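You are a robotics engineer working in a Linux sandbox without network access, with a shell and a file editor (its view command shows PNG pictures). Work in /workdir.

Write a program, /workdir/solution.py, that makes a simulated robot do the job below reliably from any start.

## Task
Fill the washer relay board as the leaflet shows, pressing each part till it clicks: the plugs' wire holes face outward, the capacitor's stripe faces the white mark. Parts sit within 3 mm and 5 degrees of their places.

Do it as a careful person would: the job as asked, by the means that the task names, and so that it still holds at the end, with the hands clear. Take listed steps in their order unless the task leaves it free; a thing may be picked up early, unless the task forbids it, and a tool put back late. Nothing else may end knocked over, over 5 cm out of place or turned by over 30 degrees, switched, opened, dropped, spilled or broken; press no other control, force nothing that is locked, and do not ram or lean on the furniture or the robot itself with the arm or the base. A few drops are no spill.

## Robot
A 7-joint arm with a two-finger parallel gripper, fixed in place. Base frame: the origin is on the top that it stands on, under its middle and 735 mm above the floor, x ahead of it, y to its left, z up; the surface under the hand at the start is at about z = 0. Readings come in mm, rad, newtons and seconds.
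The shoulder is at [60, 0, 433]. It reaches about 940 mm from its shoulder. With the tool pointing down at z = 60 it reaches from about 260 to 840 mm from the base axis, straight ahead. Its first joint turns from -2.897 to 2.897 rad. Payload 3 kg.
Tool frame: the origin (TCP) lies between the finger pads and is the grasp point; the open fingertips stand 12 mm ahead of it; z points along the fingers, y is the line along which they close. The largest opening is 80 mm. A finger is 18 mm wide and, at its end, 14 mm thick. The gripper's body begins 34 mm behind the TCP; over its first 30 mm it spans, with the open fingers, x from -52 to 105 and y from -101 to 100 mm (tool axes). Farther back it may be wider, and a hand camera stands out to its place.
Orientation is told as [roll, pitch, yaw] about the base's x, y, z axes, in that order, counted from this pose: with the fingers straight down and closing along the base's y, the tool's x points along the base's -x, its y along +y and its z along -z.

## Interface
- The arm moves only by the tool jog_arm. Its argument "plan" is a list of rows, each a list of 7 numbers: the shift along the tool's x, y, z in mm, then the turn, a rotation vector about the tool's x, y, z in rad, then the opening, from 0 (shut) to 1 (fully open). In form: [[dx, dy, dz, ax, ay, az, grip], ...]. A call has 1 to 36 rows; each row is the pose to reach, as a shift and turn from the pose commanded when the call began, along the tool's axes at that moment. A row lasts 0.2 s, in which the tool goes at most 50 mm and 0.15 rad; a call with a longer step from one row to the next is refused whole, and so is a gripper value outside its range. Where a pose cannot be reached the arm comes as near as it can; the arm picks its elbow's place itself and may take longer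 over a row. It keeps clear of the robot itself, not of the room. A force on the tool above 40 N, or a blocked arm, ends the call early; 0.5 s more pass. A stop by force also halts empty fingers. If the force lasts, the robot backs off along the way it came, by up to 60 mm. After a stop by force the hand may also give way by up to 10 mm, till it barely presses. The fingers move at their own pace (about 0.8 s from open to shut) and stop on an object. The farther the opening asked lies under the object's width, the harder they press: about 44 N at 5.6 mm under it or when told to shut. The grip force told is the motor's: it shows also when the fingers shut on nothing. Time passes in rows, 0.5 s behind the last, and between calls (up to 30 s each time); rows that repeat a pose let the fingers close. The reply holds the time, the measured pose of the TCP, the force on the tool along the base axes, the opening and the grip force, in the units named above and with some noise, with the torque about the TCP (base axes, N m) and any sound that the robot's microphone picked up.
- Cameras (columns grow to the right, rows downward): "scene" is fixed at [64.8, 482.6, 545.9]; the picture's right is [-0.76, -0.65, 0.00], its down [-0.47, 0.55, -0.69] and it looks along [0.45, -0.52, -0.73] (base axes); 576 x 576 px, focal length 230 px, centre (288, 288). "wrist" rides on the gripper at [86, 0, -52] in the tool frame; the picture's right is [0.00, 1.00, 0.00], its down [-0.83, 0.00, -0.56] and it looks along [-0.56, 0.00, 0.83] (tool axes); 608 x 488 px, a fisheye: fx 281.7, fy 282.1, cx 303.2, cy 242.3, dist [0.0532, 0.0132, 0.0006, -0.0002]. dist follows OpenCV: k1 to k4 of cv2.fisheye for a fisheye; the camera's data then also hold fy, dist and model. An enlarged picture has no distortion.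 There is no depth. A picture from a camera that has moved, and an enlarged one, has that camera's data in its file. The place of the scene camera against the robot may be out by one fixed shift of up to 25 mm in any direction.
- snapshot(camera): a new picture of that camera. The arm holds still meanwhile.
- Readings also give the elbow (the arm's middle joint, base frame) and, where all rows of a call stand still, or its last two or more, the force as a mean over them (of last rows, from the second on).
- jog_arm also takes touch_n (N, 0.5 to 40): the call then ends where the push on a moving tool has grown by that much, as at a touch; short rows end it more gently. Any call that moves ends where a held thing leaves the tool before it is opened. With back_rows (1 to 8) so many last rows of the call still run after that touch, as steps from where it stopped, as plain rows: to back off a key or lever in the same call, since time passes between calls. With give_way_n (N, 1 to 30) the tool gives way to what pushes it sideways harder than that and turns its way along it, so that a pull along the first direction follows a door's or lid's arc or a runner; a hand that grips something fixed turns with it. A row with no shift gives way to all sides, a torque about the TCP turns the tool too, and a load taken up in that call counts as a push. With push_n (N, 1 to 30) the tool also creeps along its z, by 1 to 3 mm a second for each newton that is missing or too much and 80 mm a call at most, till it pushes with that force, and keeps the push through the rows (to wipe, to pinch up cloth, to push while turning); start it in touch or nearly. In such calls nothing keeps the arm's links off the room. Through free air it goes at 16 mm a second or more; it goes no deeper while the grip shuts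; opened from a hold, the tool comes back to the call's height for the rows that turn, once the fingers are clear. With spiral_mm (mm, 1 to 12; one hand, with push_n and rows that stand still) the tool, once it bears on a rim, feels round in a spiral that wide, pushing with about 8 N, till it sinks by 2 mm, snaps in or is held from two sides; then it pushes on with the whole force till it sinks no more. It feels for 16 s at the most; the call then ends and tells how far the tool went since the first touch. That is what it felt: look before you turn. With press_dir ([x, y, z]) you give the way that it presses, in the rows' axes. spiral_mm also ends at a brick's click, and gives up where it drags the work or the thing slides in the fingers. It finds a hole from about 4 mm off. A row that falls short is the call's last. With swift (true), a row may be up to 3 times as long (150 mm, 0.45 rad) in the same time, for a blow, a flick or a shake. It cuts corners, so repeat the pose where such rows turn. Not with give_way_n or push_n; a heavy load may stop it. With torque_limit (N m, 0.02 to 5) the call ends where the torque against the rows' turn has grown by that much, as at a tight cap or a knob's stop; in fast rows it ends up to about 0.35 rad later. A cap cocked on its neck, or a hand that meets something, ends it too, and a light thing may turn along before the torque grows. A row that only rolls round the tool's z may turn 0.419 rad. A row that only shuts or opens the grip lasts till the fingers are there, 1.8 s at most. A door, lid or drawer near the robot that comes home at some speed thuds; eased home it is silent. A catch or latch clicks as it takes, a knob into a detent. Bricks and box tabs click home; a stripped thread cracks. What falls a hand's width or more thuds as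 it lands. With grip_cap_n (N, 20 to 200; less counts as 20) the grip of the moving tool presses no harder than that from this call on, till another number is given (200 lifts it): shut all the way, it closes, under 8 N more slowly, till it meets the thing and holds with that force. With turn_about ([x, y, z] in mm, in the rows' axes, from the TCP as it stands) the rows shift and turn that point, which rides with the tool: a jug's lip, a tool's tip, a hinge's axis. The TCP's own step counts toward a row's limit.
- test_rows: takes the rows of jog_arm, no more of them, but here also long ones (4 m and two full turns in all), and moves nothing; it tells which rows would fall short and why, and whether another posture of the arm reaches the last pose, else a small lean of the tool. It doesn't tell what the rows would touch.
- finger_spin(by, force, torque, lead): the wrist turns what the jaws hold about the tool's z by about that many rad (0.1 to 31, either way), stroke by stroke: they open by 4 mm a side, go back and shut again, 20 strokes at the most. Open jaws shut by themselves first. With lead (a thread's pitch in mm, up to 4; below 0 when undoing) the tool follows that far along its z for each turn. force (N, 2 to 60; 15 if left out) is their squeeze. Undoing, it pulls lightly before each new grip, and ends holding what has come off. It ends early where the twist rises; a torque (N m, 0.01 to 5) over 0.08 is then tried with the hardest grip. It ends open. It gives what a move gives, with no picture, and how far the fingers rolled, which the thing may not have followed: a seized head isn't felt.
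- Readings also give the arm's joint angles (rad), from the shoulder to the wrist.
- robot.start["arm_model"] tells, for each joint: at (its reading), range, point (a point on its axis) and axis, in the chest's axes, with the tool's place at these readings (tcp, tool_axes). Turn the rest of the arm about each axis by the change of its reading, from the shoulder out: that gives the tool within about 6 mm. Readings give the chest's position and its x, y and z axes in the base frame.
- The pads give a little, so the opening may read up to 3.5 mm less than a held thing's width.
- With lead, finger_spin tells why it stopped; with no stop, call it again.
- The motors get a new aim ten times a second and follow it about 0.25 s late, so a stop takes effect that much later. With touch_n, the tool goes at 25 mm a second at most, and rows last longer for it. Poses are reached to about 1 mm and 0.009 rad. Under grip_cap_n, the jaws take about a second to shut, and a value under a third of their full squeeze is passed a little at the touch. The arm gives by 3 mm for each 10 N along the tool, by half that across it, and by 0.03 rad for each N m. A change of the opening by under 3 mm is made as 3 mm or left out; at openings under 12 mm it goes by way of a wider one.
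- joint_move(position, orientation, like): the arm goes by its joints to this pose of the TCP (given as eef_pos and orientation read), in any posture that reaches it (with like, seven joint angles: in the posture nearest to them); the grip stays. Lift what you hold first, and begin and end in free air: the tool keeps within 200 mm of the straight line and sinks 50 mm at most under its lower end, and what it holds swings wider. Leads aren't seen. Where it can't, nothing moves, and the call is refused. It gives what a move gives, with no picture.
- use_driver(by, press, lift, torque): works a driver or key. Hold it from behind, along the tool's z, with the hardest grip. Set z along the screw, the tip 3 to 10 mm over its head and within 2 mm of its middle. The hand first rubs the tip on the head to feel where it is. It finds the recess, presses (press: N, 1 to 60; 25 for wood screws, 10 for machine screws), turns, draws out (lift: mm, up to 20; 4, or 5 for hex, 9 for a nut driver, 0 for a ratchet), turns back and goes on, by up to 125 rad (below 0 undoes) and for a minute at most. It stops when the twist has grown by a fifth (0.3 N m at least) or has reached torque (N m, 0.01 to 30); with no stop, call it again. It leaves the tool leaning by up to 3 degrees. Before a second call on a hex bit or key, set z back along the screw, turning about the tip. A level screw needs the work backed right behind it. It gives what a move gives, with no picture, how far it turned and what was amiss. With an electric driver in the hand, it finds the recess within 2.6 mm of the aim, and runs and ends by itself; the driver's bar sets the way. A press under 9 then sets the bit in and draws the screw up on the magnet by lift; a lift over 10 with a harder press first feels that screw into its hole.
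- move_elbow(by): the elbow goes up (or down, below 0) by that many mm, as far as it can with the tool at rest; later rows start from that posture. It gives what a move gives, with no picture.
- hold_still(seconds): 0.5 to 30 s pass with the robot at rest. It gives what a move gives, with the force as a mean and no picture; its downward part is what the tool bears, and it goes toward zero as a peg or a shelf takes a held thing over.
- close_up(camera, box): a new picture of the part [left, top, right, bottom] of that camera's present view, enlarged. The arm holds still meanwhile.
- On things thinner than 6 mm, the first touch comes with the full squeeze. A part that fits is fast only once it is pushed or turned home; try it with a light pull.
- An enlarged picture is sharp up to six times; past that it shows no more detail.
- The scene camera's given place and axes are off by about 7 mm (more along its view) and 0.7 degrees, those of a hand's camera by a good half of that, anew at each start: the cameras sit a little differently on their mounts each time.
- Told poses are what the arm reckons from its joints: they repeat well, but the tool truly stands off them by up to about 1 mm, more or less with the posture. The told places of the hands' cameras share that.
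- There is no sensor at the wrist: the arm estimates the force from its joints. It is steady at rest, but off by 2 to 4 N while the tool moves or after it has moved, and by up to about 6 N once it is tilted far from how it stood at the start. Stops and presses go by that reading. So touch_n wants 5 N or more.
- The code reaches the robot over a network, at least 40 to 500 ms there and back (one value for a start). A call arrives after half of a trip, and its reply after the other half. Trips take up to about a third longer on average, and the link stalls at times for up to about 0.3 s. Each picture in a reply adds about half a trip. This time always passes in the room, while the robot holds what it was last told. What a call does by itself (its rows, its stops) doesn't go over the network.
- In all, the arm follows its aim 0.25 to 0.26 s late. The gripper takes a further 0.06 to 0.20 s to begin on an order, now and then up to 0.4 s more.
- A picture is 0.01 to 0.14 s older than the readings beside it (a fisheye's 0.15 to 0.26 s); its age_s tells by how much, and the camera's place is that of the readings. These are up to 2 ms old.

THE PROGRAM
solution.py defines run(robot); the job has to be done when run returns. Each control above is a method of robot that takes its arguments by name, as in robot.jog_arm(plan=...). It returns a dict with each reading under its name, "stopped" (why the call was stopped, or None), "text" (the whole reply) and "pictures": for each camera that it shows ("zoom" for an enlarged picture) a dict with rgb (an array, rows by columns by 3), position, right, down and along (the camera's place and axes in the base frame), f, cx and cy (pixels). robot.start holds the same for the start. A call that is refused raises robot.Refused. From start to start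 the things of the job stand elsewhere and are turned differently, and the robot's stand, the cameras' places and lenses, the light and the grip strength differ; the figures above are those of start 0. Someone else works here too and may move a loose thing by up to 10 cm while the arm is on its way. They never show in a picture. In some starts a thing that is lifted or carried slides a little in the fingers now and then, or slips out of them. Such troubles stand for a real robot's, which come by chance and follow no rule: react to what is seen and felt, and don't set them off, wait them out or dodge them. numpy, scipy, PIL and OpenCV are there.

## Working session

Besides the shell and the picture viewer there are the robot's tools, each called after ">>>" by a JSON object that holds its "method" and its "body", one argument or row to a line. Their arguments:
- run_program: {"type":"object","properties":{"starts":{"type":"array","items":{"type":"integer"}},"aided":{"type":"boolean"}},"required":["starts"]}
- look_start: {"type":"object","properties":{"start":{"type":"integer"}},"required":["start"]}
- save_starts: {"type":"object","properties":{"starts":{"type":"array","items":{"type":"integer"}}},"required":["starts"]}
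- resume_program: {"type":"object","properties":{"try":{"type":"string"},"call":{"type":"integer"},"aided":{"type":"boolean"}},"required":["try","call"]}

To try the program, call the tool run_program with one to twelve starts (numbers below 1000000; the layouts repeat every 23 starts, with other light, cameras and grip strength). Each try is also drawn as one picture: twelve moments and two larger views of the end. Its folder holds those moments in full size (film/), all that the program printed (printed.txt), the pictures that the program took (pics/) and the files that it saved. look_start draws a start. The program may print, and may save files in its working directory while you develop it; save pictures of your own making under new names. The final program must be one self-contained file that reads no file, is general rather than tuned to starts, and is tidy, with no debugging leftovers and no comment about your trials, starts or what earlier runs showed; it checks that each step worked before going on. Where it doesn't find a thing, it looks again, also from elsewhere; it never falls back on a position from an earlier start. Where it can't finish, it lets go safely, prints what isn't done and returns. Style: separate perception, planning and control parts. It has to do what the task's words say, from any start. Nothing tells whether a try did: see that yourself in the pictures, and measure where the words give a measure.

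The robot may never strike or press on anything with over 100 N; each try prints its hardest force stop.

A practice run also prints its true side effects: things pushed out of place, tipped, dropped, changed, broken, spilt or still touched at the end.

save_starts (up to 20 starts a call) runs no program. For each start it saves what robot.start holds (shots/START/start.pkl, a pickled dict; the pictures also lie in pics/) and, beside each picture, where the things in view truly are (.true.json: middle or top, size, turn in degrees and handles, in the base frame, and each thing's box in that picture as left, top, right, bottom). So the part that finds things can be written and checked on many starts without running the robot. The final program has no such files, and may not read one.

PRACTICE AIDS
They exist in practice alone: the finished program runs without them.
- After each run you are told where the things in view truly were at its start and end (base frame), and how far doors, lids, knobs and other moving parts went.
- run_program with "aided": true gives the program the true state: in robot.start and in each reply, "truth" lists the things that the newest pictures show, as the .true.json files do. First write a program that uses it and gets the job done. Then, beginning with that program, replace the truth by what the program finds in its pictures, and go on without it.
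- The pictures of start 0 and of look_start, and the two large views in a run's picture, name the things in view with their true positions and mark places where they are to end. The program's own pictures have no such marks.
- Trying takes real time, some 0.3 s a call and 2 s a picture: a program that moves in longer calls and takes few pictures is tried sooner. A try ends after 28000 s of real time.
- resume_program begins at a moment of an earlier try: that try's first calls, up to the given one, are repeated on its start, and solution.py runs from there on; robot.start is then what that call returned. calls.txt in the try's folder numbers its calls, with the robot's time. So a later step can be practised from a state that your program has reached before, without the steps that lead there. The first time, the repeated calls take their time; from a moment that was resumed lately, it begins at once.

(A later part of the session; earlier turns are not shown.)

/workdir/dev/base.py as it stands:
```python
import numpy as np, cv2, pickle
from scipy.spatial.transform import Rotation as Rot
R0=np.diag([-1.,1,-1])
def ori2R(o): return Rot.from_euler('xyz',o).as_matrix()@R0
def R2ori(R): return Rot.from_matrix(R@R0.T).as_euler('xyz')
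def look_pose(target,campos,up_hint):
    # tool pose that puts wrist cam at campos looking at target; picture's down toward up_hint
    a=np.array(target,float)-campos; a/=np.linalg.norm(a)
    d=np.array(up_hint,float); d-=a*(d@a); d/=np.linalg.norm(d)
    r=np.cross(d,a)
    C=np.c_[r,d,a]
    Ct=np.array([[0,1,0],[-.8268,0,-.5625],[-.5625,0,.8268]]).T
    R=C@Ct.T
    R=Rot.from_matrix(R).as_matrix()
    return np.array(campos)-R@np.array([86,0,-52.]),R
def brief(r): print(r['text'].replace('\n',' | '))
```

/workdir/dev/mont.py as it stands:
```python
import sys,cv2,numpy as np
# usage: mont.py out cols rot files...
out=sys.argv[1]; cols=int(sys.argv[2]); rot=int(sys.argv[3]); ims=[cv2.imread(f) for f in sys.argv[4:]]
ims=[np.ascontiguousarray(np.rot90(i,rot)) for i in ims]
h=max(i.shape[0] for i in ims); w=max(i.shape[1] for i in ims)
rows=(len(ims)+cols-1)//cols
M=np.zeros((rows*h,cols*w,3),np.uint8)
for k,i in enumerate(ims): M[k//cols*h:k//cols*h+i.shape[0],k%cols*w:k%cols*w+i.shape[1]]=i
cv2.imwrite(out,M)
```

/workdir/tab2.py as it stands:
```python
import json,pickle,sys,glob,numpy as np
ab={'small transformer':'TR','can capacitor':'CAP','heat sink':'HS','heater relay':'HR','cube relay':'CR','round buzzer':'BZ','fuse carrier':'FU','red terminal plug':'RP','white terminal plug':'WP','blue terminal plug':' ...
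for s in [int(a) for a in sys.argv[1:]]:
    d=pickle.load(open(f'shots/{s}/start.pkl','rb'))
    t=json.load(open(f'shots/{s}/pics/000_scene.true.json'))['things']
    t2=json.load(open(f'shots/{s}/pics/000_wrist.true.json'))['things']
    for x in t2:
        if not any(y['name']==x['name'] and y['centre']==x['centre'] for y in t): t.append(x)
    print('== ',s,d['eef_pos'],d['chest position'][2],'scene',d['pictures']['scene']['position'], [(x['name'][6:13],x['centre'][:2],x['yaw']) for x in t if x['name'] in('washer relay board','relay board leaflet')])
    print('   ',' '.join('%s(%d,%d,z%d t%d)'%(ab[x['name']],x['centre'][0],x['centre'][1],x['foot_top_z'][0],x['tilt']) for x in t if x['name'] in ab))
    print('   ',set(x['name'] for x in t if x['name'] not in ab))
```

>>> {"method": "run_program", "body": {
  "starts": [21]
}}

```text
start 21: the program ran to its end; ended at 34 s after 60 calls; force stops 0; side effects: none; picture: runs/006_start21/film.png
truly, at the start (base frame, mm): small transformer middle [-9.0, 377.0, 22.0], turned -45.0 degrees; can capacitor middle [331.0, 81.0, 18.0], turned 159.0 degrees; heat sink middle [-76.0, 370.0, 17.0], turned -49.0 degrees; heater relay middle [409.0, -80.0, 16.0], turned 19.0 degrees; cube relay middle [21.0, 402.0, 17.0], turned 137.0 degrees; cube relay middle [35.0, 332.0, 20.0], turned 135.0 degrees; cube relay middle [418.0, -25.0, 17.0], turned 171.0 degrees; round buzzer middle [76.0, 354.0, 17.0], turned -16.0 degrees; fuse carrier middle [363.0, 49.0, 15.0], turned -36.0 degrees; red terminal plug middle [403.0, -177.0, 7.0], turned -60.0 degrees; white terminal plug middle [-157.0, 319.0, 7.0], turned -22.0 degrees; blue terminal plug middle [253.0, 45.0, 16.0], turned 124.0 degrees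; relay board leaflet middle [588.0, 81.0, 133.0], turned -38.0 degrees; washer relay board middle [173.0, 152.0, 22.0], turned -45.0 degrees; relay fixture plate middle [173.0, 152.0, 13.0], turned -45.0 degrees
truly, at the end (base frame, mm): small transformer middle [-9.0, 377.0, 22.0], turned -45.0 degrees; can capacitor middle [331.0, 81.0, 18.0], turned 159.0 degrees; heat sink middle [-76.0, 370.0, 17.0], turned -49.0 degrees; heater relay middle [409.0, -80.0, 16.0], turned 19.0 degrees; cube relay middle [21.0, 402.0, 17.0], turned 137.0 degrees; cube relay middle [35.0, 332.0, 20.0], turned 135.0 degrees; cube relay middle [418.0, -25.0, 17.0], turned 171.0 degrees; round buzzer middle [76.0, 354.0, 17.0], turned -16.0 degrees; fuse carrier middle [363.0, 49.0, 15.0], turned -36.0 degrees; red terminal plug middle [403.0, -177.0, 7.0], turned -60.0 degrees; white terminal plug middle [-157.0, 319.0, 7.0], turned -22.0 degrees; blue terminal plug middle [253.0, 45.0, 16.0], turned 124.0 degrees; washer relay board middle [173.0, 152.0, 22.0], turned -45.0 degrees; relay fixture plate middle [173.0, 152.0, 13.0], turned -45.0 degrees; relay board leaflet middle [588.0, 81.0, 133.0], turned -38.0 degrees
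d fall short: row 1 (row 1: the arm would meet the robot's body; short by 16.0 mm and 0.07 rad; no clear posture reaches the last pose from here; it does with the tool turned by [-0.192, 0.192, 0.0] rad about the base axes)
70 40 [251. 131.] every row is in reach
yaw 2.356194490192345
-70 -40 [ 95. 173.] would fall short: row 1 (row 1: the arm would meet the robot's body; short by 125.0 mm and 1.082 rad; no clear posture reaches the last pose from here)
-22 -40 [129. 139.] would fall short: row 1 (row 1: the arm would meet the robot's body; short by 103.0 mm and 0.96 rad; no clear posture reaches the last pose from here)
22 -40 [160. 108.] would fall short: row 1 (row 1: the arm would meet the robot's body; short by 78.0 mm and 0.75 rad; no clear posture reaches the last pose from here)
70 -40 [194.  74.] would fall short: row 1 (row 1: the arm would meet the robot's body; short by 65.0 mm and 0.611 rad; no clear posture reaches the last pose from here)
-70 0 [124. 201.] would fall short: row 1 (row 1: the arm would meet the robot's body; short by 92.0 mm and 0.908 rad; no clear posture reaches the last pose from here)
-22 0 [157. 168.] would fall short: row 1 (row 1: the arm would meet the robot's body; short by 72.0 mm and 0.768 rad; no clear posture reaches the last pose from here)
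22 0 [189. 136.] would fall short: row 1 (row 1: the arm would meet the robot's body; short by 55.0 mm and 0.611 rad; no clear posture reaches the last pose from here; it does with the tool turned by [-0.367, 0.367, 0.0] rad about the base axes)
70 0 [222. 103.] would fall short: row 1 (row 1: the arm would meet the robot's body; short by 42.0 mm and 0.454 rad; no clear posture reaches the last pose from here; it does with the tool turned by [-0.192, 0.192, 0.0] rad about the base axes)
-70 40 [152. 230.] would fall short: row 1 (row 1: the arm would meet the robot's body; short by 60.0 mm and 0.681 rad; no clear posture reaches the last pose from here)
-22 40 [186. 196.] would fall short: row 1 (row 1: the arm would meet the robot's body; short by 49.0 mm and 0.611 rad; no clear posture reaches the last pose from here; it does with the tool turned by [0.0, 0.524, 0.0] rad about the base axes)
22 40 [217. 165.] would fall short: row 1 (row 1: the arm would meet the robot's body; short by 40.0 mm and 0.524 rad; no clear posture reaches the last pose from here; it does with the tool turned by [-0.192, 0.192, 0.0] rad about the base axes)
70 40 [251. 131.] every row is in reach
```

```bash
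cd /workdir; sed 's/would fall short: row 1 (row 1: //; s/no clear posture reaches the last pose from here/NCP/; s/rad about the base axes//; s/the arm would meet the robot.s body/BODY/' runs/006_start21/printed.txt | head -32; P=runs/006_start21/pics; python3 dev/mont.py /tmp/a.png 3 0 $(ls $P/*zoom.png); ls $P/*zoom.png
```

```text
jm [197.5, 180.4, 248.0] [-0.03, 0.001, -2.353] [2.297, -0.333, -1.206, 2.77, 2.583, -0.555, 0.805]
jm [242.3, 72.0, 242.3] [-0.143, -0.153, 2.873] [1.66, -0.52, -1.283, 2.829, 2.588, -0.572, 1.187]
jm [100.0, 283.2, 251.3] [0.004, -0.253, -1.572] [-0.503, 1.007, 1.77, 2.813, -1.025, 1.302, -2.494]
REF it found no way there; nothing moved
jm [302.7, 0.2, 233.2] [-0.009, 1.304, -0.012] [-2.054, -0.756, 2.122, 2.339, 0.34, 1.805, -0.494]
jm [154.3, -218.8, 265.7] [0.152, -0.183, 2.005] [-1.874, -0.929, 1.093, 3.035, 0.763, 1.056, -3.641]
jm [330.3, 250.6, 150.1] [-0.004, 0.0, -0.002] [1.581, 0.293, -0.646, 2.738, 0.806, 0.243, 0.166]
yaw 0.7853981633974483
-70 -40 [ 95. 173.] BODY; short by 71.0 mm and 0.209 rad; NCP)
-22 -40 [129. 139.] BODY; short by 74.0 mm and 0.244 rad; NCP)
22 -40 [160. 108.] BODY; short by 69.0 mm and 0.227 rad; NCP)
70 -40 [194.  74.] BODY; short by 67.0 mm and 0.227 rad; NCP)
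-70 0 [124. 201.] BODY; short by 54.0 mm and 0.192 rad; NCP)
-22 0 [157. 168.] BODY; short by 44.0 mm and 0.175 rad; NCP)
22 0 [189. 136.] BODY; short by 38.0 mm and 0.14 rad; NCP; it does with the tool turned by [0.0, 0.524, 0.0] )
70 0 [222. 103.] BODY; short by 13.0 mm and 0.052 rad; NCP; it does with the tool turned by [-0.192, 0.192, 0.0] )
-70 40 [152. 230.] BODY; short by 26.0 mm and 0.105 rad; NCP; it does with the tool turned by [-0.262, 0.0, 0.0] )
-22 40 [186. 196.] BODY; short by 24.0 mm and 0.105 rad; NCP; it does with the tool turned by [-0.262, 0.0, 0.0] )
22 40 [217. 165.] BODY; short by 19.0 mm and 0.087 rad; NCP; it does with the tool turned by [-0.262, 0.0, 0.0] )
70 40 [251. 131.] every row is in reach
yaw -2.356194490192345
-70 -40 [ 95. 173.] BODY; short by 127.0 mm and 1.117 rad; NCP)
-22 -40 [129. 139.] BODY; short by 103.0 mm and 0.96 rad; NCP)
22 -40 [160. 108.] BODY; short by 78.0 mm and 0.75 rad; NCP)
70 -40 [194.  74.] BODY; short by 65.0 mm and 0.611 rad; NCP; it does with the tool turned by [0.367, 0.367, 0.0] )
-70 0 [124. 201.] BODY; short by 99.0 mm and 0.977 rad; NCP)
-22 0 [157. 168.] BODY; short by 72.0 mm and 0.768 rad; NCP)
22 0 [189. 136.] BODY; short by 55.0 mm and 0.611 rad; NCP; it does with the tool turned by [0.367, 0.367, 0.0] )
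70 0 [222. 103.] BODY; short by 42.0 mm and 0.454 rad; NCP; it does with the tool turned by [0.192, 0.192, 0.0] )
-70 40 [152. 230.] BODY; short by 33.0 mm and 0.384 rad; NCP)
-22 40 [186. 196.] BODY; short by 49.0 mm and 0.611 rad; NCP; it does with the tool turned by [0.0, 0.262, 0.0] )
22 40 [217. 165.] BODY; short by 40.0 mm and 0.524 rad; NCP; it does with the tool turned by [0.192, 0.192, 0.0] )
runs/006_start21/pics/002_zoom.png
runs/006_start21/pics/005_zoom.png
runs/006_start21/pics/008_zoom.png
runs/006_start21/pics/011_zoom.png
runs/006_start21/pics/014_zoom.png
```

View /tmp/a.png

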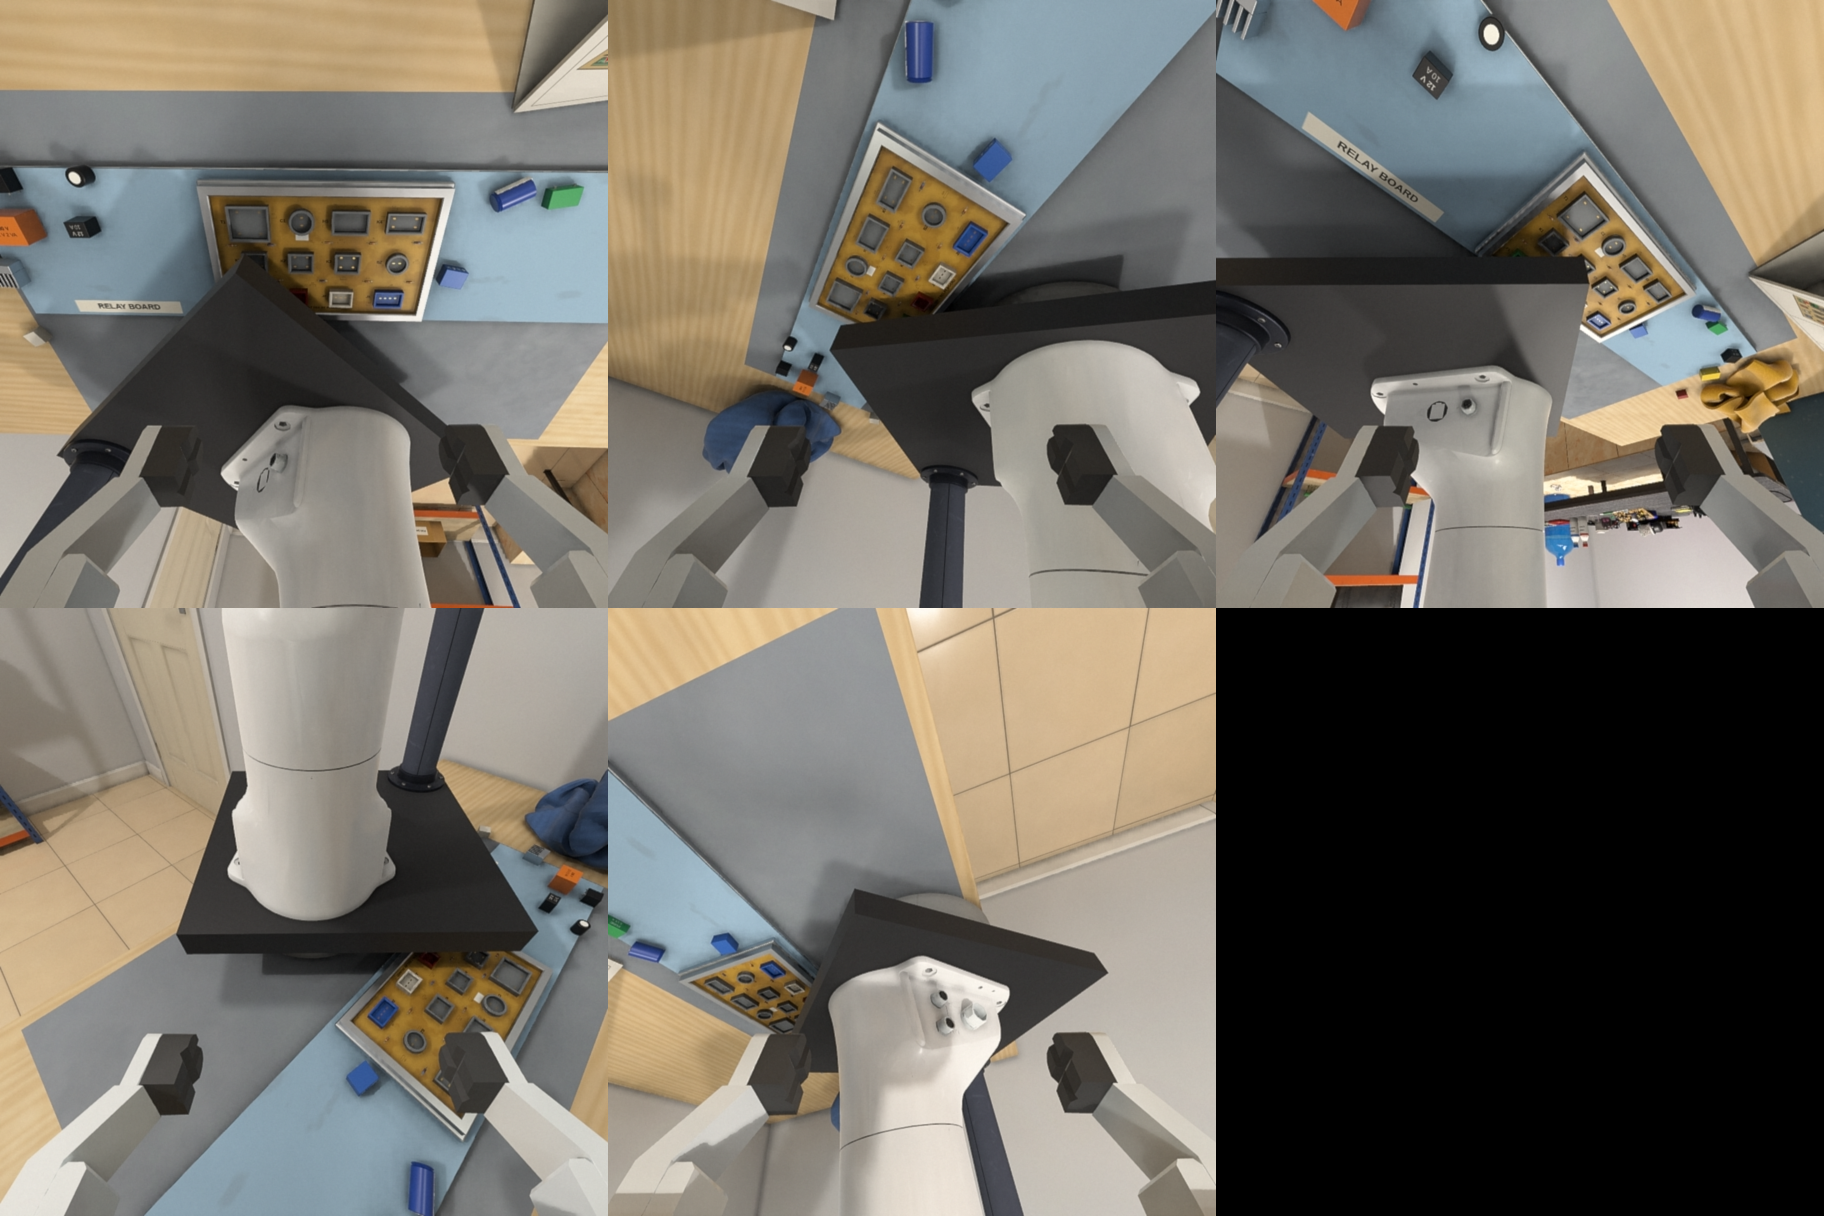

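```bash
cd /workdir; cat > /tmp/tri.py <<'E'
import json,numpy as np
P='runs/006_start21/pics/'
def ray(n,u,v):
    c=json.load(open(P+n+'_zoom.json')); d=np.array(c['right'])*(u-c['cx'])/c['f']+np.array(c['down'])*(v-c['cy'])/c['f']+np.array(c['along']); return np.array(c['position']),d/np.linalg.norm(d)
def tri(*o):
    A=np.zeros((3,3));b=np.zeros(3);rs=[ray(*x) for x in o]
    for p,d in rs: M=np.eye(3)-np.outer(d,d);A+=M;b+=M@p
    X=np.linalg.solve(A,b); return X.round(1),[round(float(np.linalg.norm(np.cross(X-p,d))),1) for p,d in rs]
print('front-left top',tri(('002',239,275),('005',830-608,348),('008',1589-1216,284),('011',538,932-608)))
print('front-left bot',tri(('002',241,255),('005',840-608,325),('008',1584-1216,257),('011',521,950-608)))
print('front-right top',tri(('011',177,934-608),('014',852-608,910-608)))
print('front-right bot',tri(('011',187,953-608),('014',855-608,889-608)))
print('back-right top',tri(('011',232,772-608),('014',1108-608,972-608)))
def onz(n,u,v,z):
    p,d=ray(n,u,v); return (p+d*(z-p[2])/d[2]).round()
print('pole',onz('011',417,781-608,100),onz('005',947-608,475,100), onz('011',393,781-608,100))
print('base front',onz('011',310,920-608,100),onz('011',228,868-608,105),onz('011',395,870-608,105))
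print('board corners',onz('002',196,181,26),onz('002',455,183,26),onz('002',422,322,26))
E
python3 /tmp/tri.py
```

```text
front-left top (array([149.6, 209.4, 106. ]), [3.4, 4.0, 1.4, 7.0])
front-left bot (array([147.9, 212. ,  74.4]), [4.2, 4.0, 1.0, 6.9])
front-right top (array([ 148.3, -125.6,   99. ]), [4.3, 4.3])
front-right bot (array([ 146.9, -125.4,   67.7]), [6.1, 6.1])
back-right top (array([-189.6, -129.4,  102.6]), [6.3, 6.3])
pole [-147.  169.  100.] [-176.  171.  100.] [-147.  131.  100.]
base front [138.  -0. 100.] [ 66. -91. 105.] [ 70.  94. 105.]
board corners [145. 275.  26.] [299. 121.  26.] [199.  18.  26.]
```

```bash
cd /workdir; cat >> dev/base.py <<'E'
class A:
    def __init__(s,robot): s.r=robot; s.last=robot.start; s.g=1.0
    @property
    def p(s): return np.array(s.last['eef_pos'])
    @property
    def R(s): return ori2R(s.last['orientation'])
    def show(s,tag):
        r=s.last; print(tag,'t',r['t'],r['eef_pos'],r['orientation'],'F',r['force'],'w',r['gripper_width'],r['grasp_force'],'q',r['joint angles'],'STOP',r['stopped'],[ (k,r[k]) for k in r if k not in('t','eef_pos','orientation','force','mean force','torque','gripper_width','grasp_force','joint angles','stopped','text','elbow','chest position','chest axes','pictures','truth',"joints allow a turn about the tool's z of")])
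    def jm(s,p,R,like=None):
        try:
            kw={} if like is None else dict(like=[float(x) for x in like])
            s.last=s.r.joint_move(position=[float(x) for x in p],orientation=[float(x) for x in R2ori(R)],**kw); s.show('jm'); return True
        except s.r.Refused as e: print('REF',e); return False
    def go(s,p=None,R=None,w=None,step=30,astep=0.12,hold=0,**kw):
        p=s.p if p is None else np.array(p,float); R=s.R if R is None else R
        if w is not None: s.g=w/80
        d=s.R.T@(p-s.p); rv=Rot.from_matrix(s.R.T@R).as_rotvec()
        n=max(1,int(np.ceil(max(np.linalg.norm(d)/step,np.linalg.norm(rv)/astep))))
        n=min(n,36-hold)
        rows=[[*map(float,d*k/n),*map(float,rv*k/n),s.g] for k in list(range(1,n+1))+[n]*hold]
        s.last=s.r.jog_arm(plan=rows,**kw); s.show('go'); return s.last
    def grip(s,w,**kw):
        s.g=w/80; s.last=s.r.jog_arm(plan=[[0,0,0,0,0,0,s.g]],**kw); s.show('grip')
    def cu(s,box,cam='wrist'):
        return s.r.close_up(camera=cam,box=[int(b) for b in box])
    def truth(s,name=None):
        t=s.r.snapshot(camera='scene')['truth']; t=t['things'] if isinstance(t,dict) else t
        t2=s.r.snapshot(camera='wrist')['truth']; t2=t2['things'] if isinstance(t2,dict) else t2
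        for x in t2:
            if not any(y['name']==x['name'] and y['centre']==x['centre'] for y in t): t.append(x)
        o=[x for x in t if name is None or name in x['name']]
        for x in o: print('   TRUTH',{k:v for k,v in x.items() if k!='box'})
        return o
E
cat dev/base.py > solution.py; cat >> solution.py <<'E'
def run(robot):
    a=A(robot)
    a.jm([330,200,150],R0)
    a.grip(0)
    a.go([330,200,60]); a.go([325,200,25])
    a.go([285,200,25],step=3,touch_n=25)
    a.truth('fixture'); a.truth('washer')
    a.go([335,200,25]); a.go([330,200,80])
    # light pull on the transformer socket
    a.go([268,253,80],w=60); a.go([268,253,34],step=10,touch_n=10)
    a.grip(0)
    a.cu([153,150,453,450])
    a.go([268,253,46],step=1,touch_n=12)
    a.truth('fixture'); a.truth('washer')
    a.go([268,253,34],step=2,touch_n=12)
    a.grip(60)
    a.go([268,253,120])
E
```

```text
(no output)
```

>>> {"method": "run_program", "body": {
  "starts": [22],
  "aided": true
}}

```text
start 22: the program ran to its end; ended at 23 s after 23 calls; force stops 0; side effects: none; picture: runs/007_start22/film.png
truly, at the start (base frame, mm): small transformer middle [250.0, 449.0, 22.0], turned 157.0 degrees; can capacitor middle [244.0, -3.0, 18.0], turned -18.0 degrees; heat sink middle [198.0, 410.0, 22.0], turned 0.0 degrees; heater relay middle [260.0, -105.0, 20.0], turned 0.0 degrees; cube relay middle [303.0, 499.0, 17.0], turned -79.0 degrees; cube relay middle [253.0, 513.0, 17.0], turned 81.0 degrees; cube relay middle [291.0, -56.0, 17.0], turned 68.0 degrees; round buzzer middle [198.0, 345.0, 17.0], turned 90.0 degrees; fuse carrier middle [194.0, -86.0, 15.0], turned -104.0 degrees; red terminal plug middle [218.0, -134.0, 16.0], turned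 67.0 degrees; white terminal plug middle [213.0, 519.0, 16.0], turned -107.0 degrees; blue terminal plug middle [168.0, 53.0, 16.0], turned -148.0 degrees; relay board leaflet middle [503.0, -165.0, 133.0], turned -97.0 degrees; washer relay board middle [230.0, 185.0, 22.0], turned -90.0 degrees; relay fixture plate middle [230.0, 185.0, 13.0], turned -90.0 degrees
truly, at the end (base frame, mm): small transformer middle [247.0, 449.0, 22.0], turned 157.0 degrees; can capacitor middle [237.0, -1.0, 18.0], turned 69.0 degrees; heat sink middle [195.0, 410.0, 22.0], turned -1.0 degrees; heater relay middle [251.0, -105.0, 20.0], turned -1.0 degrees; cube relay middle [301.0, 498.0, 17.0], turned -80.0 degrees; cube relay middle [251.0, 513.0, 17.0], turned 80.0 degrees; cube relay middle [283.0, -56.0, 17.0], turned 68.0 degrees; round buzzer middle [194.0, 345.0, 17.0], turned 89.0 degrees; fuse carrier middle [185.0, -86.0, 15.0], turned -105.0 degrees; red terminal plug middle [209.0, -134.0, 16.0], turned 66.0 degrees; white terminal plug middle [211.0, 519.0, 16.0], turned -107.0 degrees; blue terminal plug middle [161.0, 53.0, 16.0], turned -149.0 degrees; washer relay board middle [224.0, 185.0, 22.0], turned -91.0 degrees; relay fixture plate middle [224.0, 185.0, 13.0], turned -91.0 degrees; blue t-shirt middle [276.0, 667.0, 46.0], its own corners (two of the hem, then the upper outer ends) [[319.0, 765.0, 2.0], [300.0, 733.0, 2.0], [236.0, 764.0, 31.0], [250.0, 763.0, 4.0]], the middle of its top edge [255.0, 608.0, 79.0], 12% lying open
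 13.0], 'size': [670.0, 160.0, 26.0], 'yaw': -91.0, 'tilt': 0, 'foot_top_z': [0.0, 26.0]}
   TRUTH {'name': 'washer relay board', 'centre': [224.0, 185.0, 22.0], 'size': [200.0, 120.0, 10.0], 'yaw': -91.0, 'tilt': 0, 'foot_top_z': [17.0, 27.0]}
go t 9.5 [335.4, 200.9, 24.4] [-0.002, -0.002, -0.004] F [-0.6, -0.2, 0.1] w 0.0 21.8 q [-0.286, 0.845, 0.557, 2.487, -1.822, 0.421, 1.953] STOP None []
go t 10.5 [329.6, 199.5, 80.0] [0.0, -0.004, -0.005] F [-0.4, 0.6, -1.2] w 0.0 22.0 q [-0.342, 0.639, 0.639, 2.623, -1.63, 0.365, 1.834] STOP None []
go t 11.7 [267.8, 253.5, 80.3] [-0.003, -0.002, -0.002] F [-0.1, 0.3, -1.0] w 59.7 0.0 q [-0.243, 0.702, 0.754, 2.644, -1.681, 0.464, 2.075] STOP None []
go t 14.2 [267.7, 253.5, 39.1] [-0.003, 0.0, -0.002] F [0.3, 0.6, 0.8] w 59.8 0.1 q [-0.443, 1.04, 0.845, 2.58, -1.89, 0.75, 2.073] STOP stopped in row 5: the force on the tool changed by as much as was asked; the commanded pose now lies on the row's line, as far along as the tool got [('stopped in row 5', "the force on the tool changed by as much as was asked; the commanded pose now lies on the row's line, as far along as the tool got")]
grip t 15.6 [267.5, 252.3, 39.3] [-0.003, 0.0, -0.004] F [0.2, 1.0, 0.8] w 0.0 21.8 q [-0.445, 1.038, 0.843, 2.581, -1.892, 0.749, 2.073] STOP None []
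go t 17.8 [268.5, 253.7, 45.4] [-0.003, 0.0, -0.004] F [0.3, 1.0, -1.0] w 0.0 21.5 q [-0.452, 1.023, 0.86, 2.59, -1.869, 0.747, 2.065] STOP None []
   TRUTH {'name': 'relay fixture plate', 'centre': [224.0, 185.0, 13.0], 'size': [670.0, 160.0, 26.0], 'yaw': -91.0, 'tilt': 0, 'foot_top_z': [0.0, 26.0]}
   TRUTH {'name': 'washer relay board', 'centre': [224.0, 185.0, 22.0], 'size': [200.0, 120.0, 10.0], 'yaw': -91.0, 'tilt': 0, 'foot_top_z': [17.0, 27.0]}
go t 20.0 [268.2, 253.6, 39.2] [-0.003, 0.0, -0.002] F [0.3, -0.3, 0.2] w 0.0 22.1 q [-0.442, 1.038, 0.843, 2.578, -1.888, 0.747, 2.073] STOP stopped in row 6: the force on the tool changed by as much as was asked; the commanded pose now lies on the row's line, as far along as the tool got [('stopped in row 6', "the force on the tool changed by as much as was asked; the commanded pose now lies on the row's line, as far along as the tool got")]
grip t 21.4 [268.3, 252.8, 39.5] [-0.002, 0.0, -0.004] F [0.3, 0.5, -1.1] w 60.4 0.1 q [-0.443, 1.037, 0.843, 2.58, -1.89, 0.745, 2.073] STOP None []
go t 22.5 [267.8, 252.3, 119.3] [-0.002, 0.0, -0.002] F [0.4, -0.3, -0.8] w 60.4 0.0 q [-0.62, 0.82, 1.094, 2.728, -1.62, 0.71, 1.943] STOP None []
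```

```bash
cd /workdir; head -7 runs/007_start22/printed.txt | cut -c1-260
```

```text
jm t 2.3 [329.3, 200.1, 149.8] [0.0, 0.0, -0.002] F [0.2, 0.4, 0.6] w 80.0 0.0 q [-0.405, 0.288, 0.794, 2.808, -1.016, 0.241, 1.372] STOP None []
grip t 3.7 [330.1, 200.2, 149.6] [0.0, 0.002, -0.002] F [0.4, 0.9, 0.7] w 0.0 21.8 q [-0.405, 0.29, 0.792, 2.806, -1.014, 0.241, 1.368] STOP None []
go t 4.8 [330.2, 199.5, 59.5] [0.0, 0.0, -0.002] F [1.0, -0.2, -0.6] w 0.0 21.9 q [-0.112, 0.646, 0.428, 2.567, -1.672, 0.253, 1.915] STOP None []
go t 5.8 [324.9, 200.5, 26.2] [0.0, 0.0, -0.002] F [0.1, 0.4, 0.1] w 0.0 22.2 q [-0.093, 0.77, 0.405, 2.492, -1.833, 0.288, 2.051] STOP None []
go t 8.4 [311.0, 199.2, 26.0] [0.0, -0.004, -0.005] F [-0.7, 0.4, -1.3] w 0.0 22.1 q [-0.29, 0.841, 0.569, 2.532, -1.899, 0.438, 2.047] STOP stopped in row 10: the force on the tool changed by as much as was asked; the commanded pose now lies on the row's line
   TRUTH {'name': 'relay fixture plate', 'centre': [224.0, 185.0, 13.0], 'size': [670.0, 160.0, 26.0], 'yaw': -91.0, 'tilt': 0, 'foot_top_z': [0.0, 26.0]}
   TRUTH {'name': 'washer relay board', 'centre': [224.0, 185.0, 22.0], 'size': [200.0, 120.0, 10.0], 'yaw': -91.0, 'tilt': 0, 'foot_top_z': [17.0, 27.0]}
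```

```bash
cd /workdir
cat dev/base.py > solution.py; cat >> solution.py <<'E'
def run(robot):
    a=A(robot)
    def proj(c,P):
        d=np.array(P)-c['position']; x=np.array([d@c['right'],d@c['down']]); r=np.linalg.norm(x); th=np.arctan2(r,d@c['along']); k=c['dist']
        td=th*(1+k[0]*th**2+k[1]*th**4+k[2]*th**6+k[3]*th**8); return np.array([c['cx'],c['cy']])+x/r*td*c['f']
    w0=robot.start['pictures']['wrist']; R=a.R; loc={k:R.T@w0[k] for k in('right','down','along')}; lp=R.T@(w0['position']-a.p)
    def zoom(P,h=50):
        c=dict(w0); c.update({k:a.R@v for k,v in loc.items()}); c['position']=a.p+a.R@lp
        u=proj(c,P); a.cu([u[0]-h,u[1]-h,u[0]+h,u[1]+h])
    parts=[([250,449,22],157),([198,410,22],0),([198,345,17],0),([213,519,16],-107),([303,499,17],-79),([253,513,17],81)]
    a.jm([300,400,200],R0)
    for P,y in parts:
        for yaw in (y-90,y+90):
            R=ori2R([0,0,np.radians(yaw)])
            if a.jm(np.array(P)+[0,0,140],R,like=[np.arctan2(P[1],P[0]-60),0.5,0,2.2,0,0.5,0]):
                a.go(np.array(P)+[0,0,70]); zoom(P); a.go(np.array(P)+[0,0,140])
    a.jm([300,200,200],R0)
    parts=[([260,-105,20],20),([244,-3,18],-18+90),([194,-86,15],-104),([218,-134,16],67)]
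    for P,y in parts:
        for yaw in (y-90,y+90):
            R=ori2R([0,0,np.radians(yaw)])
            Q=np.array([310,P[1],P[2]])
            d=(np.array(P)-Q); yaw=np.arctan2(d[1],d[0])
    for cp,P in (([260,-200,110],[260,-105,20]),([330,-40,100],[244,-3,18]),([260,80,110],[168,53,16]),([270,-60,110],[194,-86,15]),([270,-200,110],[218,-134,16]),([180,-230,110],[218,-134,16])):
        p,R=look_pose(P,np.array(cp,float),[0,0,1])
        d=np.array(P)-cp; R=ori2R([0,0,np.arctan2(d[1],d[0])]); p=np.array(cp)-R@[86,0,-52]
        if a.jm(p+[0,0,100],R): a.go(p+[0,0,15]); zoom(P); a.go(p+[0,0,100])
    # light pull on the transformer socket
    a.jm([330,250,150],R0)
    a.go([268,253,80],R=ori2R([0,0,0]),w=43); a.go([268,253,34],step=10,touch_n=10)
    a.grip(0)
    a.cu([153,150,453,450])
    a.go([268,253,46],step=1,touch_n=12)
    a.truth('fixture'); a.truth('washer')
    a.go([268,253,34],step=2,touch_n=12)
    a.grip(43)
    a.go([268,253,120])
E
```

```text
(no output)
```

>>> {"method": "run_program", "body": {
  "starts": [22],
  "aided": true
}}

```text
start 22: the program ran to its end; ended at 102 s after 75 calls; force stops 1, the hardest at 44 N; side effects: rb board is still touched; picture: runs/008_start22/film.png
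truly, at the start (base frame, mm): small transformer middle [250.0, 449.0, 22.0], turned 157.0 degrees; can capacitor middle [244.0, -3.0, 18.0], turned -18.0 degrees; heat sink middle [198.0, 410.0, 22.0], turned 0.0 degrees; heater relay middle [260.0, -105.0, 20.0], turned 0.0 degrees; cube relay middle [303.0, 499.0, 17.0], turned -79.0 degrees; cube relay middle [253.0, 513.0, 17.0], turned 81.0 degrees; cube relay middle [291.0, -56.0, 17.0], turned 68.0 degrees; round buzzer middle [198.0, 345.0, 17.0], turned 90.0 degrees; fuse carrier middle [194.0, -86.0, 15.0], turned -104.0 degrees; red terminal plug middle [218.0, -134.0, 16.0], turned 67.0 degrees; white terminal plug middle [213.0, 519.0, 16.0], turned -107.0 degrees; blue terminal plug middle [168.0, 53.0, 16.0], turned -148.0 degrees; relay board leaflet middle [503.0, -165.0, 133.0], turned -97.0 degrees; washer relay board middle [230.0, 185.0, 22.0], turned -90.0 degrees; relay fixture plate middle [230.0, 185.0, 13.0], turned -90.0 degrees
truly, at the end (base frame, mm): small transformer middle [250.0, 449.0, 22.0], turned 157.0 degrees; can capacitor middle [244.0, -5.0, 18.0], turned -110.0 degrees; heat sink middle [198.0, 410.0, 22.0], turned 0.0 degrees; heater relay middle [260.0, -105.0, 20.0], turned 0.0 degrees; cube relay middle [303.0, 499.0, 17.0], turned -79.0 degrees; cube relay middle [253.0, 513.0, 17.0], turned 81.0 degrees; cube relay middle [291.0, -56.0, 17.0], turned 68.0 degrees; round buzzer middle [198.0, 345.0, 17.0], turned 90.0 degrees; fuse carrier middle [194.0, -86.0, 15.0], turned -104.0 degrees; red terminal plug middle [218.0, -134.0, 16.0], turned 67.0 degrees; white terminal plug middle [213.0, 519.0, 16.0], turned -107.0 degrees; blue terminal plug middle [168.0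, 53.0, 16.0], turned -148.0 degrees; washer relay board middle [231.0, 185.0, 107.0], turned -90.0 degrees; relay fixture plate middle [230.0, 185.0, 13.0], turned -90.0 degrees; blue t-shirt middle [276.0, 666.0, 46.0], its own corners (two of the hem, then the upper outer ends) [[319.0, 765.0, 2.0], [300.0, 733.0, 2.0], [236.0, 763.0, 31.0], [250.0, 763.0, 4.0]], the middle of its top edge [254.0, 608.0, 78.0], 12% lying open
-0.4] w 80.0 0.0 q [-0.539, 0.517, -0.054, 2.679, 2.707, 0.058, 1.799] STOP None []
go t 82.5 [212.2, -149.7, 158.4] [0.002, 0.005, 1.194] F [0.4, -1.0, -1.7] w 80.0 0.0 q [-1.014, 0.204, 0.398, 2.772, 2.704, -0.201, 1.754] STOP None []
jm t 87.2 [330.0, 250.1, 149.4] [0.002, 0.0, 0.002] F [-0.2, -0.3, -0.1] w 80.0 0.0 q [1.401, 0.257, -0.496, 2.758, 0.667, 0.197, 0.262] STOP None []
go t 88.7 [268.3, 253.1, 80.7] [0.002, -0.004, 0.0] F [-0.2, -0.3, 0.4] w 43.0 0.0 q [0.918, 0.501, 0.204, 2.677, 1.279, -0.103, -0.178] STOP None []
go t 91.3 [267.7, 252.7, 39.1] [0.002, 0.0, 0.0] F [0.1, -0.2, 0.2] w 43.0 0.1 q [0.567, 0.737, 0.482, 2.609, 1.154, -0.346, -0.194] STOP stopped in row 5: the force on the tool changed by as much as was asked; the commanded pose now lies on the row's line, as far along as the tool got [('stopped in row 5', "the force on the tool changed by as much as was asked; the commanded pose now lies on the row's line, as far along as the tool got")]
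grip t 92.8 [267.8, 253.0, 39.1] [0.002, 0.0, 0.0] F [-0.4, -0.3, 0.6] w 37.0 28.6 q [0.567, 0.737, 0.482, 2.608, 1.154, -0.346, -0.194] STOP None []
go t 93.8 [267.9, 253.1, 39.4] [0.004, 0.0, 0.0] F [0.0, -0.6, -1.0] w 0.0 20.2 q [0.569, 0.733, 0.482, 2.608, 1.155, -0.344, -0.195] STOP stopped in row 2: the force on the tool passed its limit at 44 N (the readings are from after the stop); the commanded pose is now the measured one [('stops so far', '1, the hardest at 44 N'), ('stopped in row 2', 'the force on the tool passed its limit at 44 N (the readings are from after the stop); the commanded pose is now the measured one')]
   TRUTH {'name': 'relay fixture plate', 'centre': [230.0, 185.0, 13.0], 'size': [670.0, 160.0, 26.0], 'yaw': -90.0, 'tilt': 0, 'foot_top_z': [0.0, 26.0]}
   TRUTH {'name': 'washer relay board', 'centre': [230.0, 185.0, 22.0], 'size': [200.0, 120.0, 10.0], 'yaw': -90.0, 'tilt': 0, 'foot_top_z': [17.0, 27.0]}
go t 95.3 [268.0, 252.7, 34.4] [0.002, 0.0, 0.0] F [-1.1, -0.6, 2.0] w 0.0 19.8 q [0.555, 0.757, 0.487, 2.602, 1.134, -0.361, -0.185] STOP None [('stops so far', '1, the hardest at 44 N')]
grip t 100.9 [268.0, 253.2, 34.5] [0.006, -0.001, 0.002] F [-0.6, 1.2, 4.0] w 7.0 0.1 q [0.548, 0.761, 0.494, 2.604, 1.124, -0.37, -0.182] STOP None [('stops so far', '1, the hardest at 44 N')]
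go t 102.1 [268.4, 253.0, 119.4] [0.006, 0.0, 0.0] F [-0.1, -0.9, -2.0] w 7.0 0.1 q [1.25, 0.319, -0.131, 2.794, 1.023, 0.049, 0.103] STOP None [('stops so far', '1, the hardest at 44 N')]
```

```bash
cd /workdir; P=runs/008_start22/pics; ls $P/*zoom.png | wc -l; cat > dev/montc.py <<'E'
import sys,cv2,numpy as np
# usage: montc.py out cols size crop files...   (centre crop, resize, rotate 180)
out=sys.argv[1]; cols=int(sys.argv[2]); S=int(sys.argv[3]); c=int(sys.argv[4]); ims=[]
for f in sys.argv[5:]:
    i=cv2.imread(f); h,w=i.shape[:2]; i=i[max(0,h//2-c//2):h//2+c//2,max(0,w//2-c//2):w//2+c//2]; i=cv2.resize(i,(S,S),interpolation=cv2.INTER_AREA); i=np.ascontiguousarray(np.rot90(i,2)); cv2.putText(i,f.split('/')[-1][:3],(2,14),0,.5,(0,0,255),1); ims.append(i)
rows=(len(ims)+cols-1)//cols
M=np.zeros((rows*S,cols*S,3),np.uint8)
for k,i in enumerate(ims): M[k//cols*S:k//cols*S+S,k%cols*S:k%cols*S+S]=i
cv2.imwrite(out,M)
E
python3 dev/montc.py /tmp/a.png 5 330 560 $P/*zoom.png; grep -c REF runs/008_start22/printed.txt
```

```text
15
4
```

View /tmp/a.png

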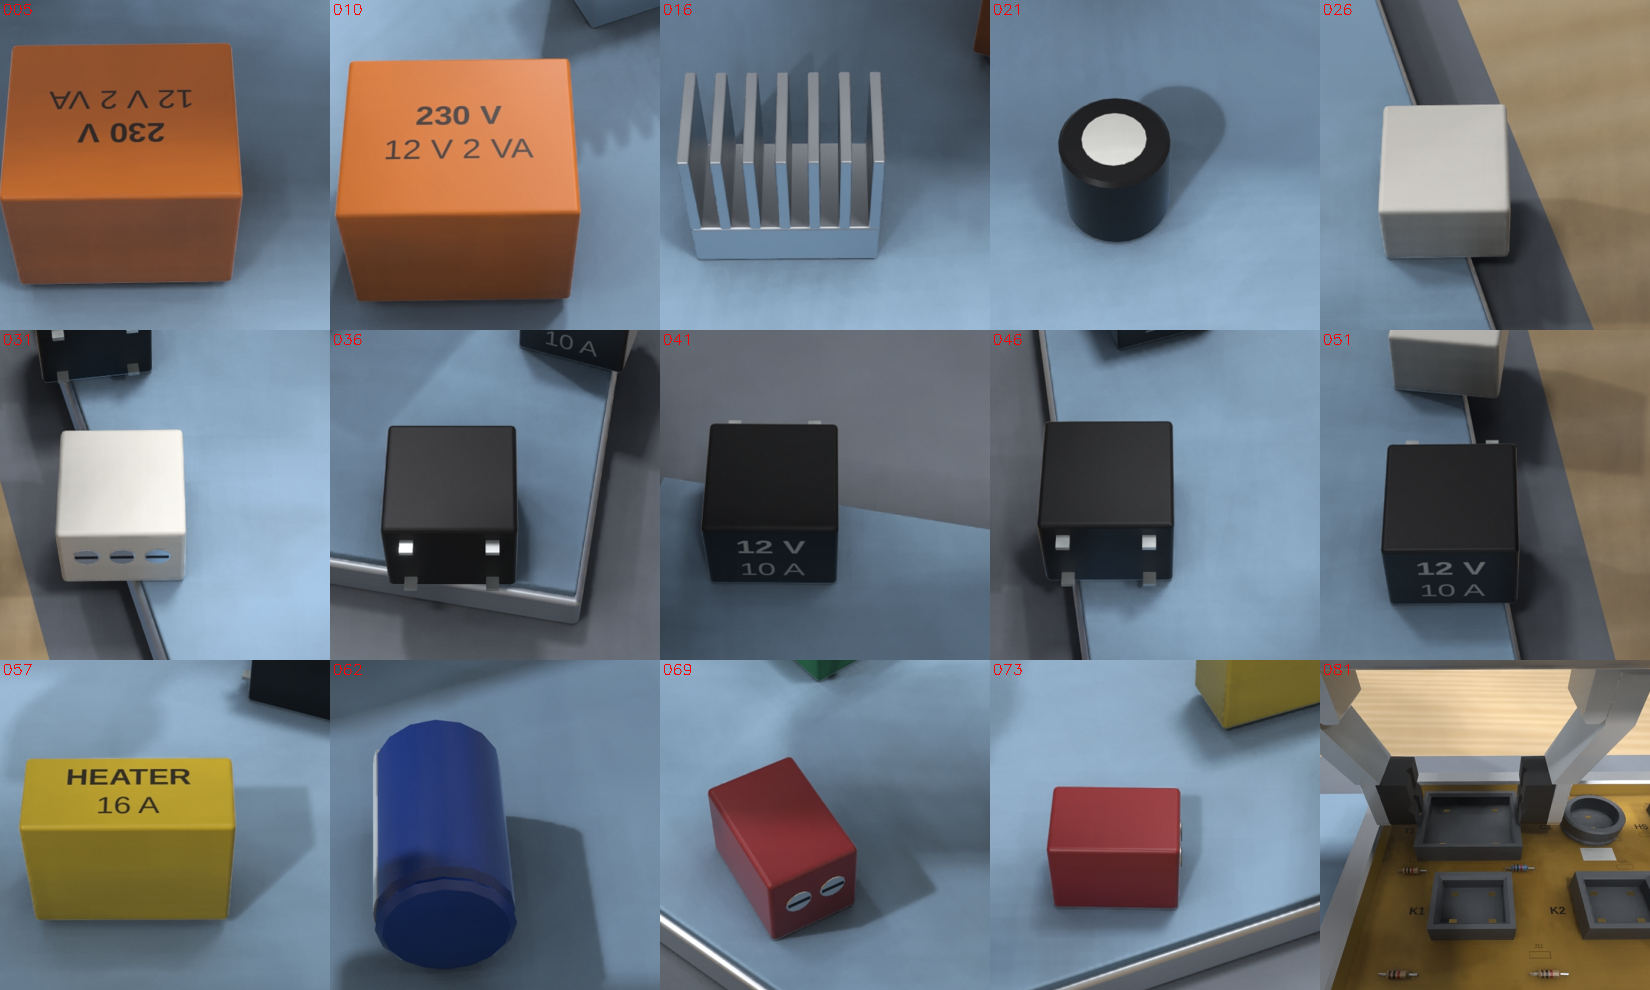

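```bash
cd /workdir; cat > /tmp/hand.py <<'E'
import sys; sys.path.insert(0,'dev')
from base import *
import json
P='runs/005_start22/pics/'
def bp(n,p,o,u,v,ax,val):
    c=json.load(open(P+n+'_zoom.json')); d=np.array(c['right'])*(u-c['cx'])/c['f']+np.array(c['down'])*(v-c['cy'])/c['f']+np.array(c['along'])
    R=ori2R(o); o_=R.T@(np.array(c['position'])-p); d=R.T@d
    return (o_+d*(val-o_[ax])/d[ax]).round(1)
A=('002',[275.9,-157.6,385.3],[-0.506,-0.002,-0.163])
for name,u,v,y in [('tipL',294,464,-55),('tipR',341,464,-55),('box br',434,337,18),('box br near',434,329,-18),('box bl near',382,329,-18),('box tr',434,246,-18),('cam bottom',108,328,14),('cam left',66,277,-14),('cam top',110,247,-14),('cam right',148,299,14),('stalk',250,222,0),('body bl',270,332,-90),('body br',373,332,-90),('body tl',246,135,-90),('body tr',390,135,-90),('l7 l',218,190,0),('l7 r',411,190,0),('l7 top',218,80,0)]:
    print(name,bp(*A,u,v,1,y))
B=('010',[275.5,-157.6,385.3],[-0.002,-0.506,-1.728])
for name,u,v,x in [('tip in',225,460,0),('tip out',190,460,-9),('tip in r',398,460,0),('tip out r',437,460,-9),('padtop',190,421,-9),('knee',165,385,-10),('root',165,357,-10),('root in',200,357,-10),('body l',83,330,0),('body r',543,330,0),('body top',100,185,0),('box l',275,317,-52),('box r',357,317,-52),('box top',275,226,-52),('handle',108,150,0),('handle top',190,90,0),('cable',540,190,0),('cable top',510,155,0)]:
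    print(name,bp(*B,u,v,0,x))
# FK
def dh(a,d,al,t):
    ca,sa,c,s=np.cos(al),np.sin(al),np.cos(t),np.sin(t); return np.array([[c,-s,0,a],[s*ca,c*ca,-sa,-d*sa],[s*sa,c*sa,ca,d*ca],[0,0,0,1]])
def fk(j):
    q=[j[0],j[1],j[2],-j[3],j[4],np.pi-j[5],j[6]+np.pi/4]; h=np.pi/2
    T=np.eye(4); T[:3,3]=[60,0,100]
    for (a,d,al),t in zip([(0,333,0),(0,0,-h),(0,316,h),(82.5,0,h),(-82.5,384,-h),(0,0,h),(88,0,h)],q): T=T@dh(a,d,al,t)
    return T@dh(0,207,0,-np.pi/4+np.pi)
import re,ast
for l in open('runs/006_start21/printed.txt').readlines()+open('runs/005_start22/printed.txt').readlines():
    if l.startswith('jm'):
        p,o,q=[ast.literal_eval(x) for x in re.findall(r'\[.*?\]',l)]
        T=fk(q); print((T[:3,:3].T@(np.array(p)-T[:3,3])).round(1),Rot.from_matrix(T[:3,:3].T@ori2R(o)).as_rotvec().round(3))
E
python3 /tmp/hand.py
```

```text
tipL [ -2.  -55.   16.3]
tipR [-20.  -55.   16.3]
box br [-68.6  18.  -41. ]
box br near [-62.2 -18.  -40.1]
box bl near [-39.9 -18.  -40.1]
box tr [-62.2 -18.  -75.6]
cam bottom [ 84.8  14.  -44.9]
cam left [ 96.7 -14.  -63.3]
cam top [ 77.6 -14.  -76.3]
cam right [ 66.1  14.  -58.5]
stalk [ 17.5   0.  -90.8]
body bl [  6.2 -90.  -29.7]
body br [-28.7 -90.  -29.6]
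body tl [ 14.3 -90.  -96.4]
body tr [-34.4 -90.  -96.3]
l7 l [  31.9    0.  -105.2]
l7 r [ -55.1    0.  -105.1]
l7 top [  31.9    0.  -154.9]
tip in [  0.  -28.4  16.6]
tip out [ -9.  -43.1  16.3]
tip in r [ 0.  49.6 16.5]
tip out r [-9.  65.5 16.2]
padtop [ -9.  -43.1  -0.9]
knee [-10.  -54.  -16.6]
root [-10.  -54.  -28.9]
root in [-10.  -38.6 -28.9]
body l [  0.  -92.4 -42. ]
body r [  0.  115.1 -42.2]
body top [   0.   -84.8 -107.4]
box l [-52.   -5.2 -40.3]
box r [-52.   26.5 -40.4]
box top [-52.   -5.2 -75.4]
handle [   0.   -81.2 -123.1]
handle top [   0.   -44.3 -150.2]
cable [   0.   113.7 -105.4]
cable top [   0.   100.1 -121.1]
[ 0.5 -0.1 -0.1] [0.001 0.    0.002]
[-0.1  0.4  0.2] [-0.  0.  0.]
[-0.4 -0.5  0.1] [-0.    -0.    -0.002]
[-0.2  0.3 -0. ] [-0.001 -0.     0.   ]
[-0.1  0.1 -0.2] [-0.001 -0.     0.001]
[-0.  -0.2 -0.1] [ 0.002 -0.001  0.   ]
[-0.1 -0.3  0. ] [-0.001 -0.     0.002]
[ 0.4  0.  -0.3] [-0.     0.002 -0.   ]
[-0.   0.  -0.1] [ 0.001 -0.    -0.001]
[ 0.1 -0.2 -0.2] [ 0. -0.  0.]
[-0.1  0.5 -0.5] [-0.001 -0.001 -0.001]
```

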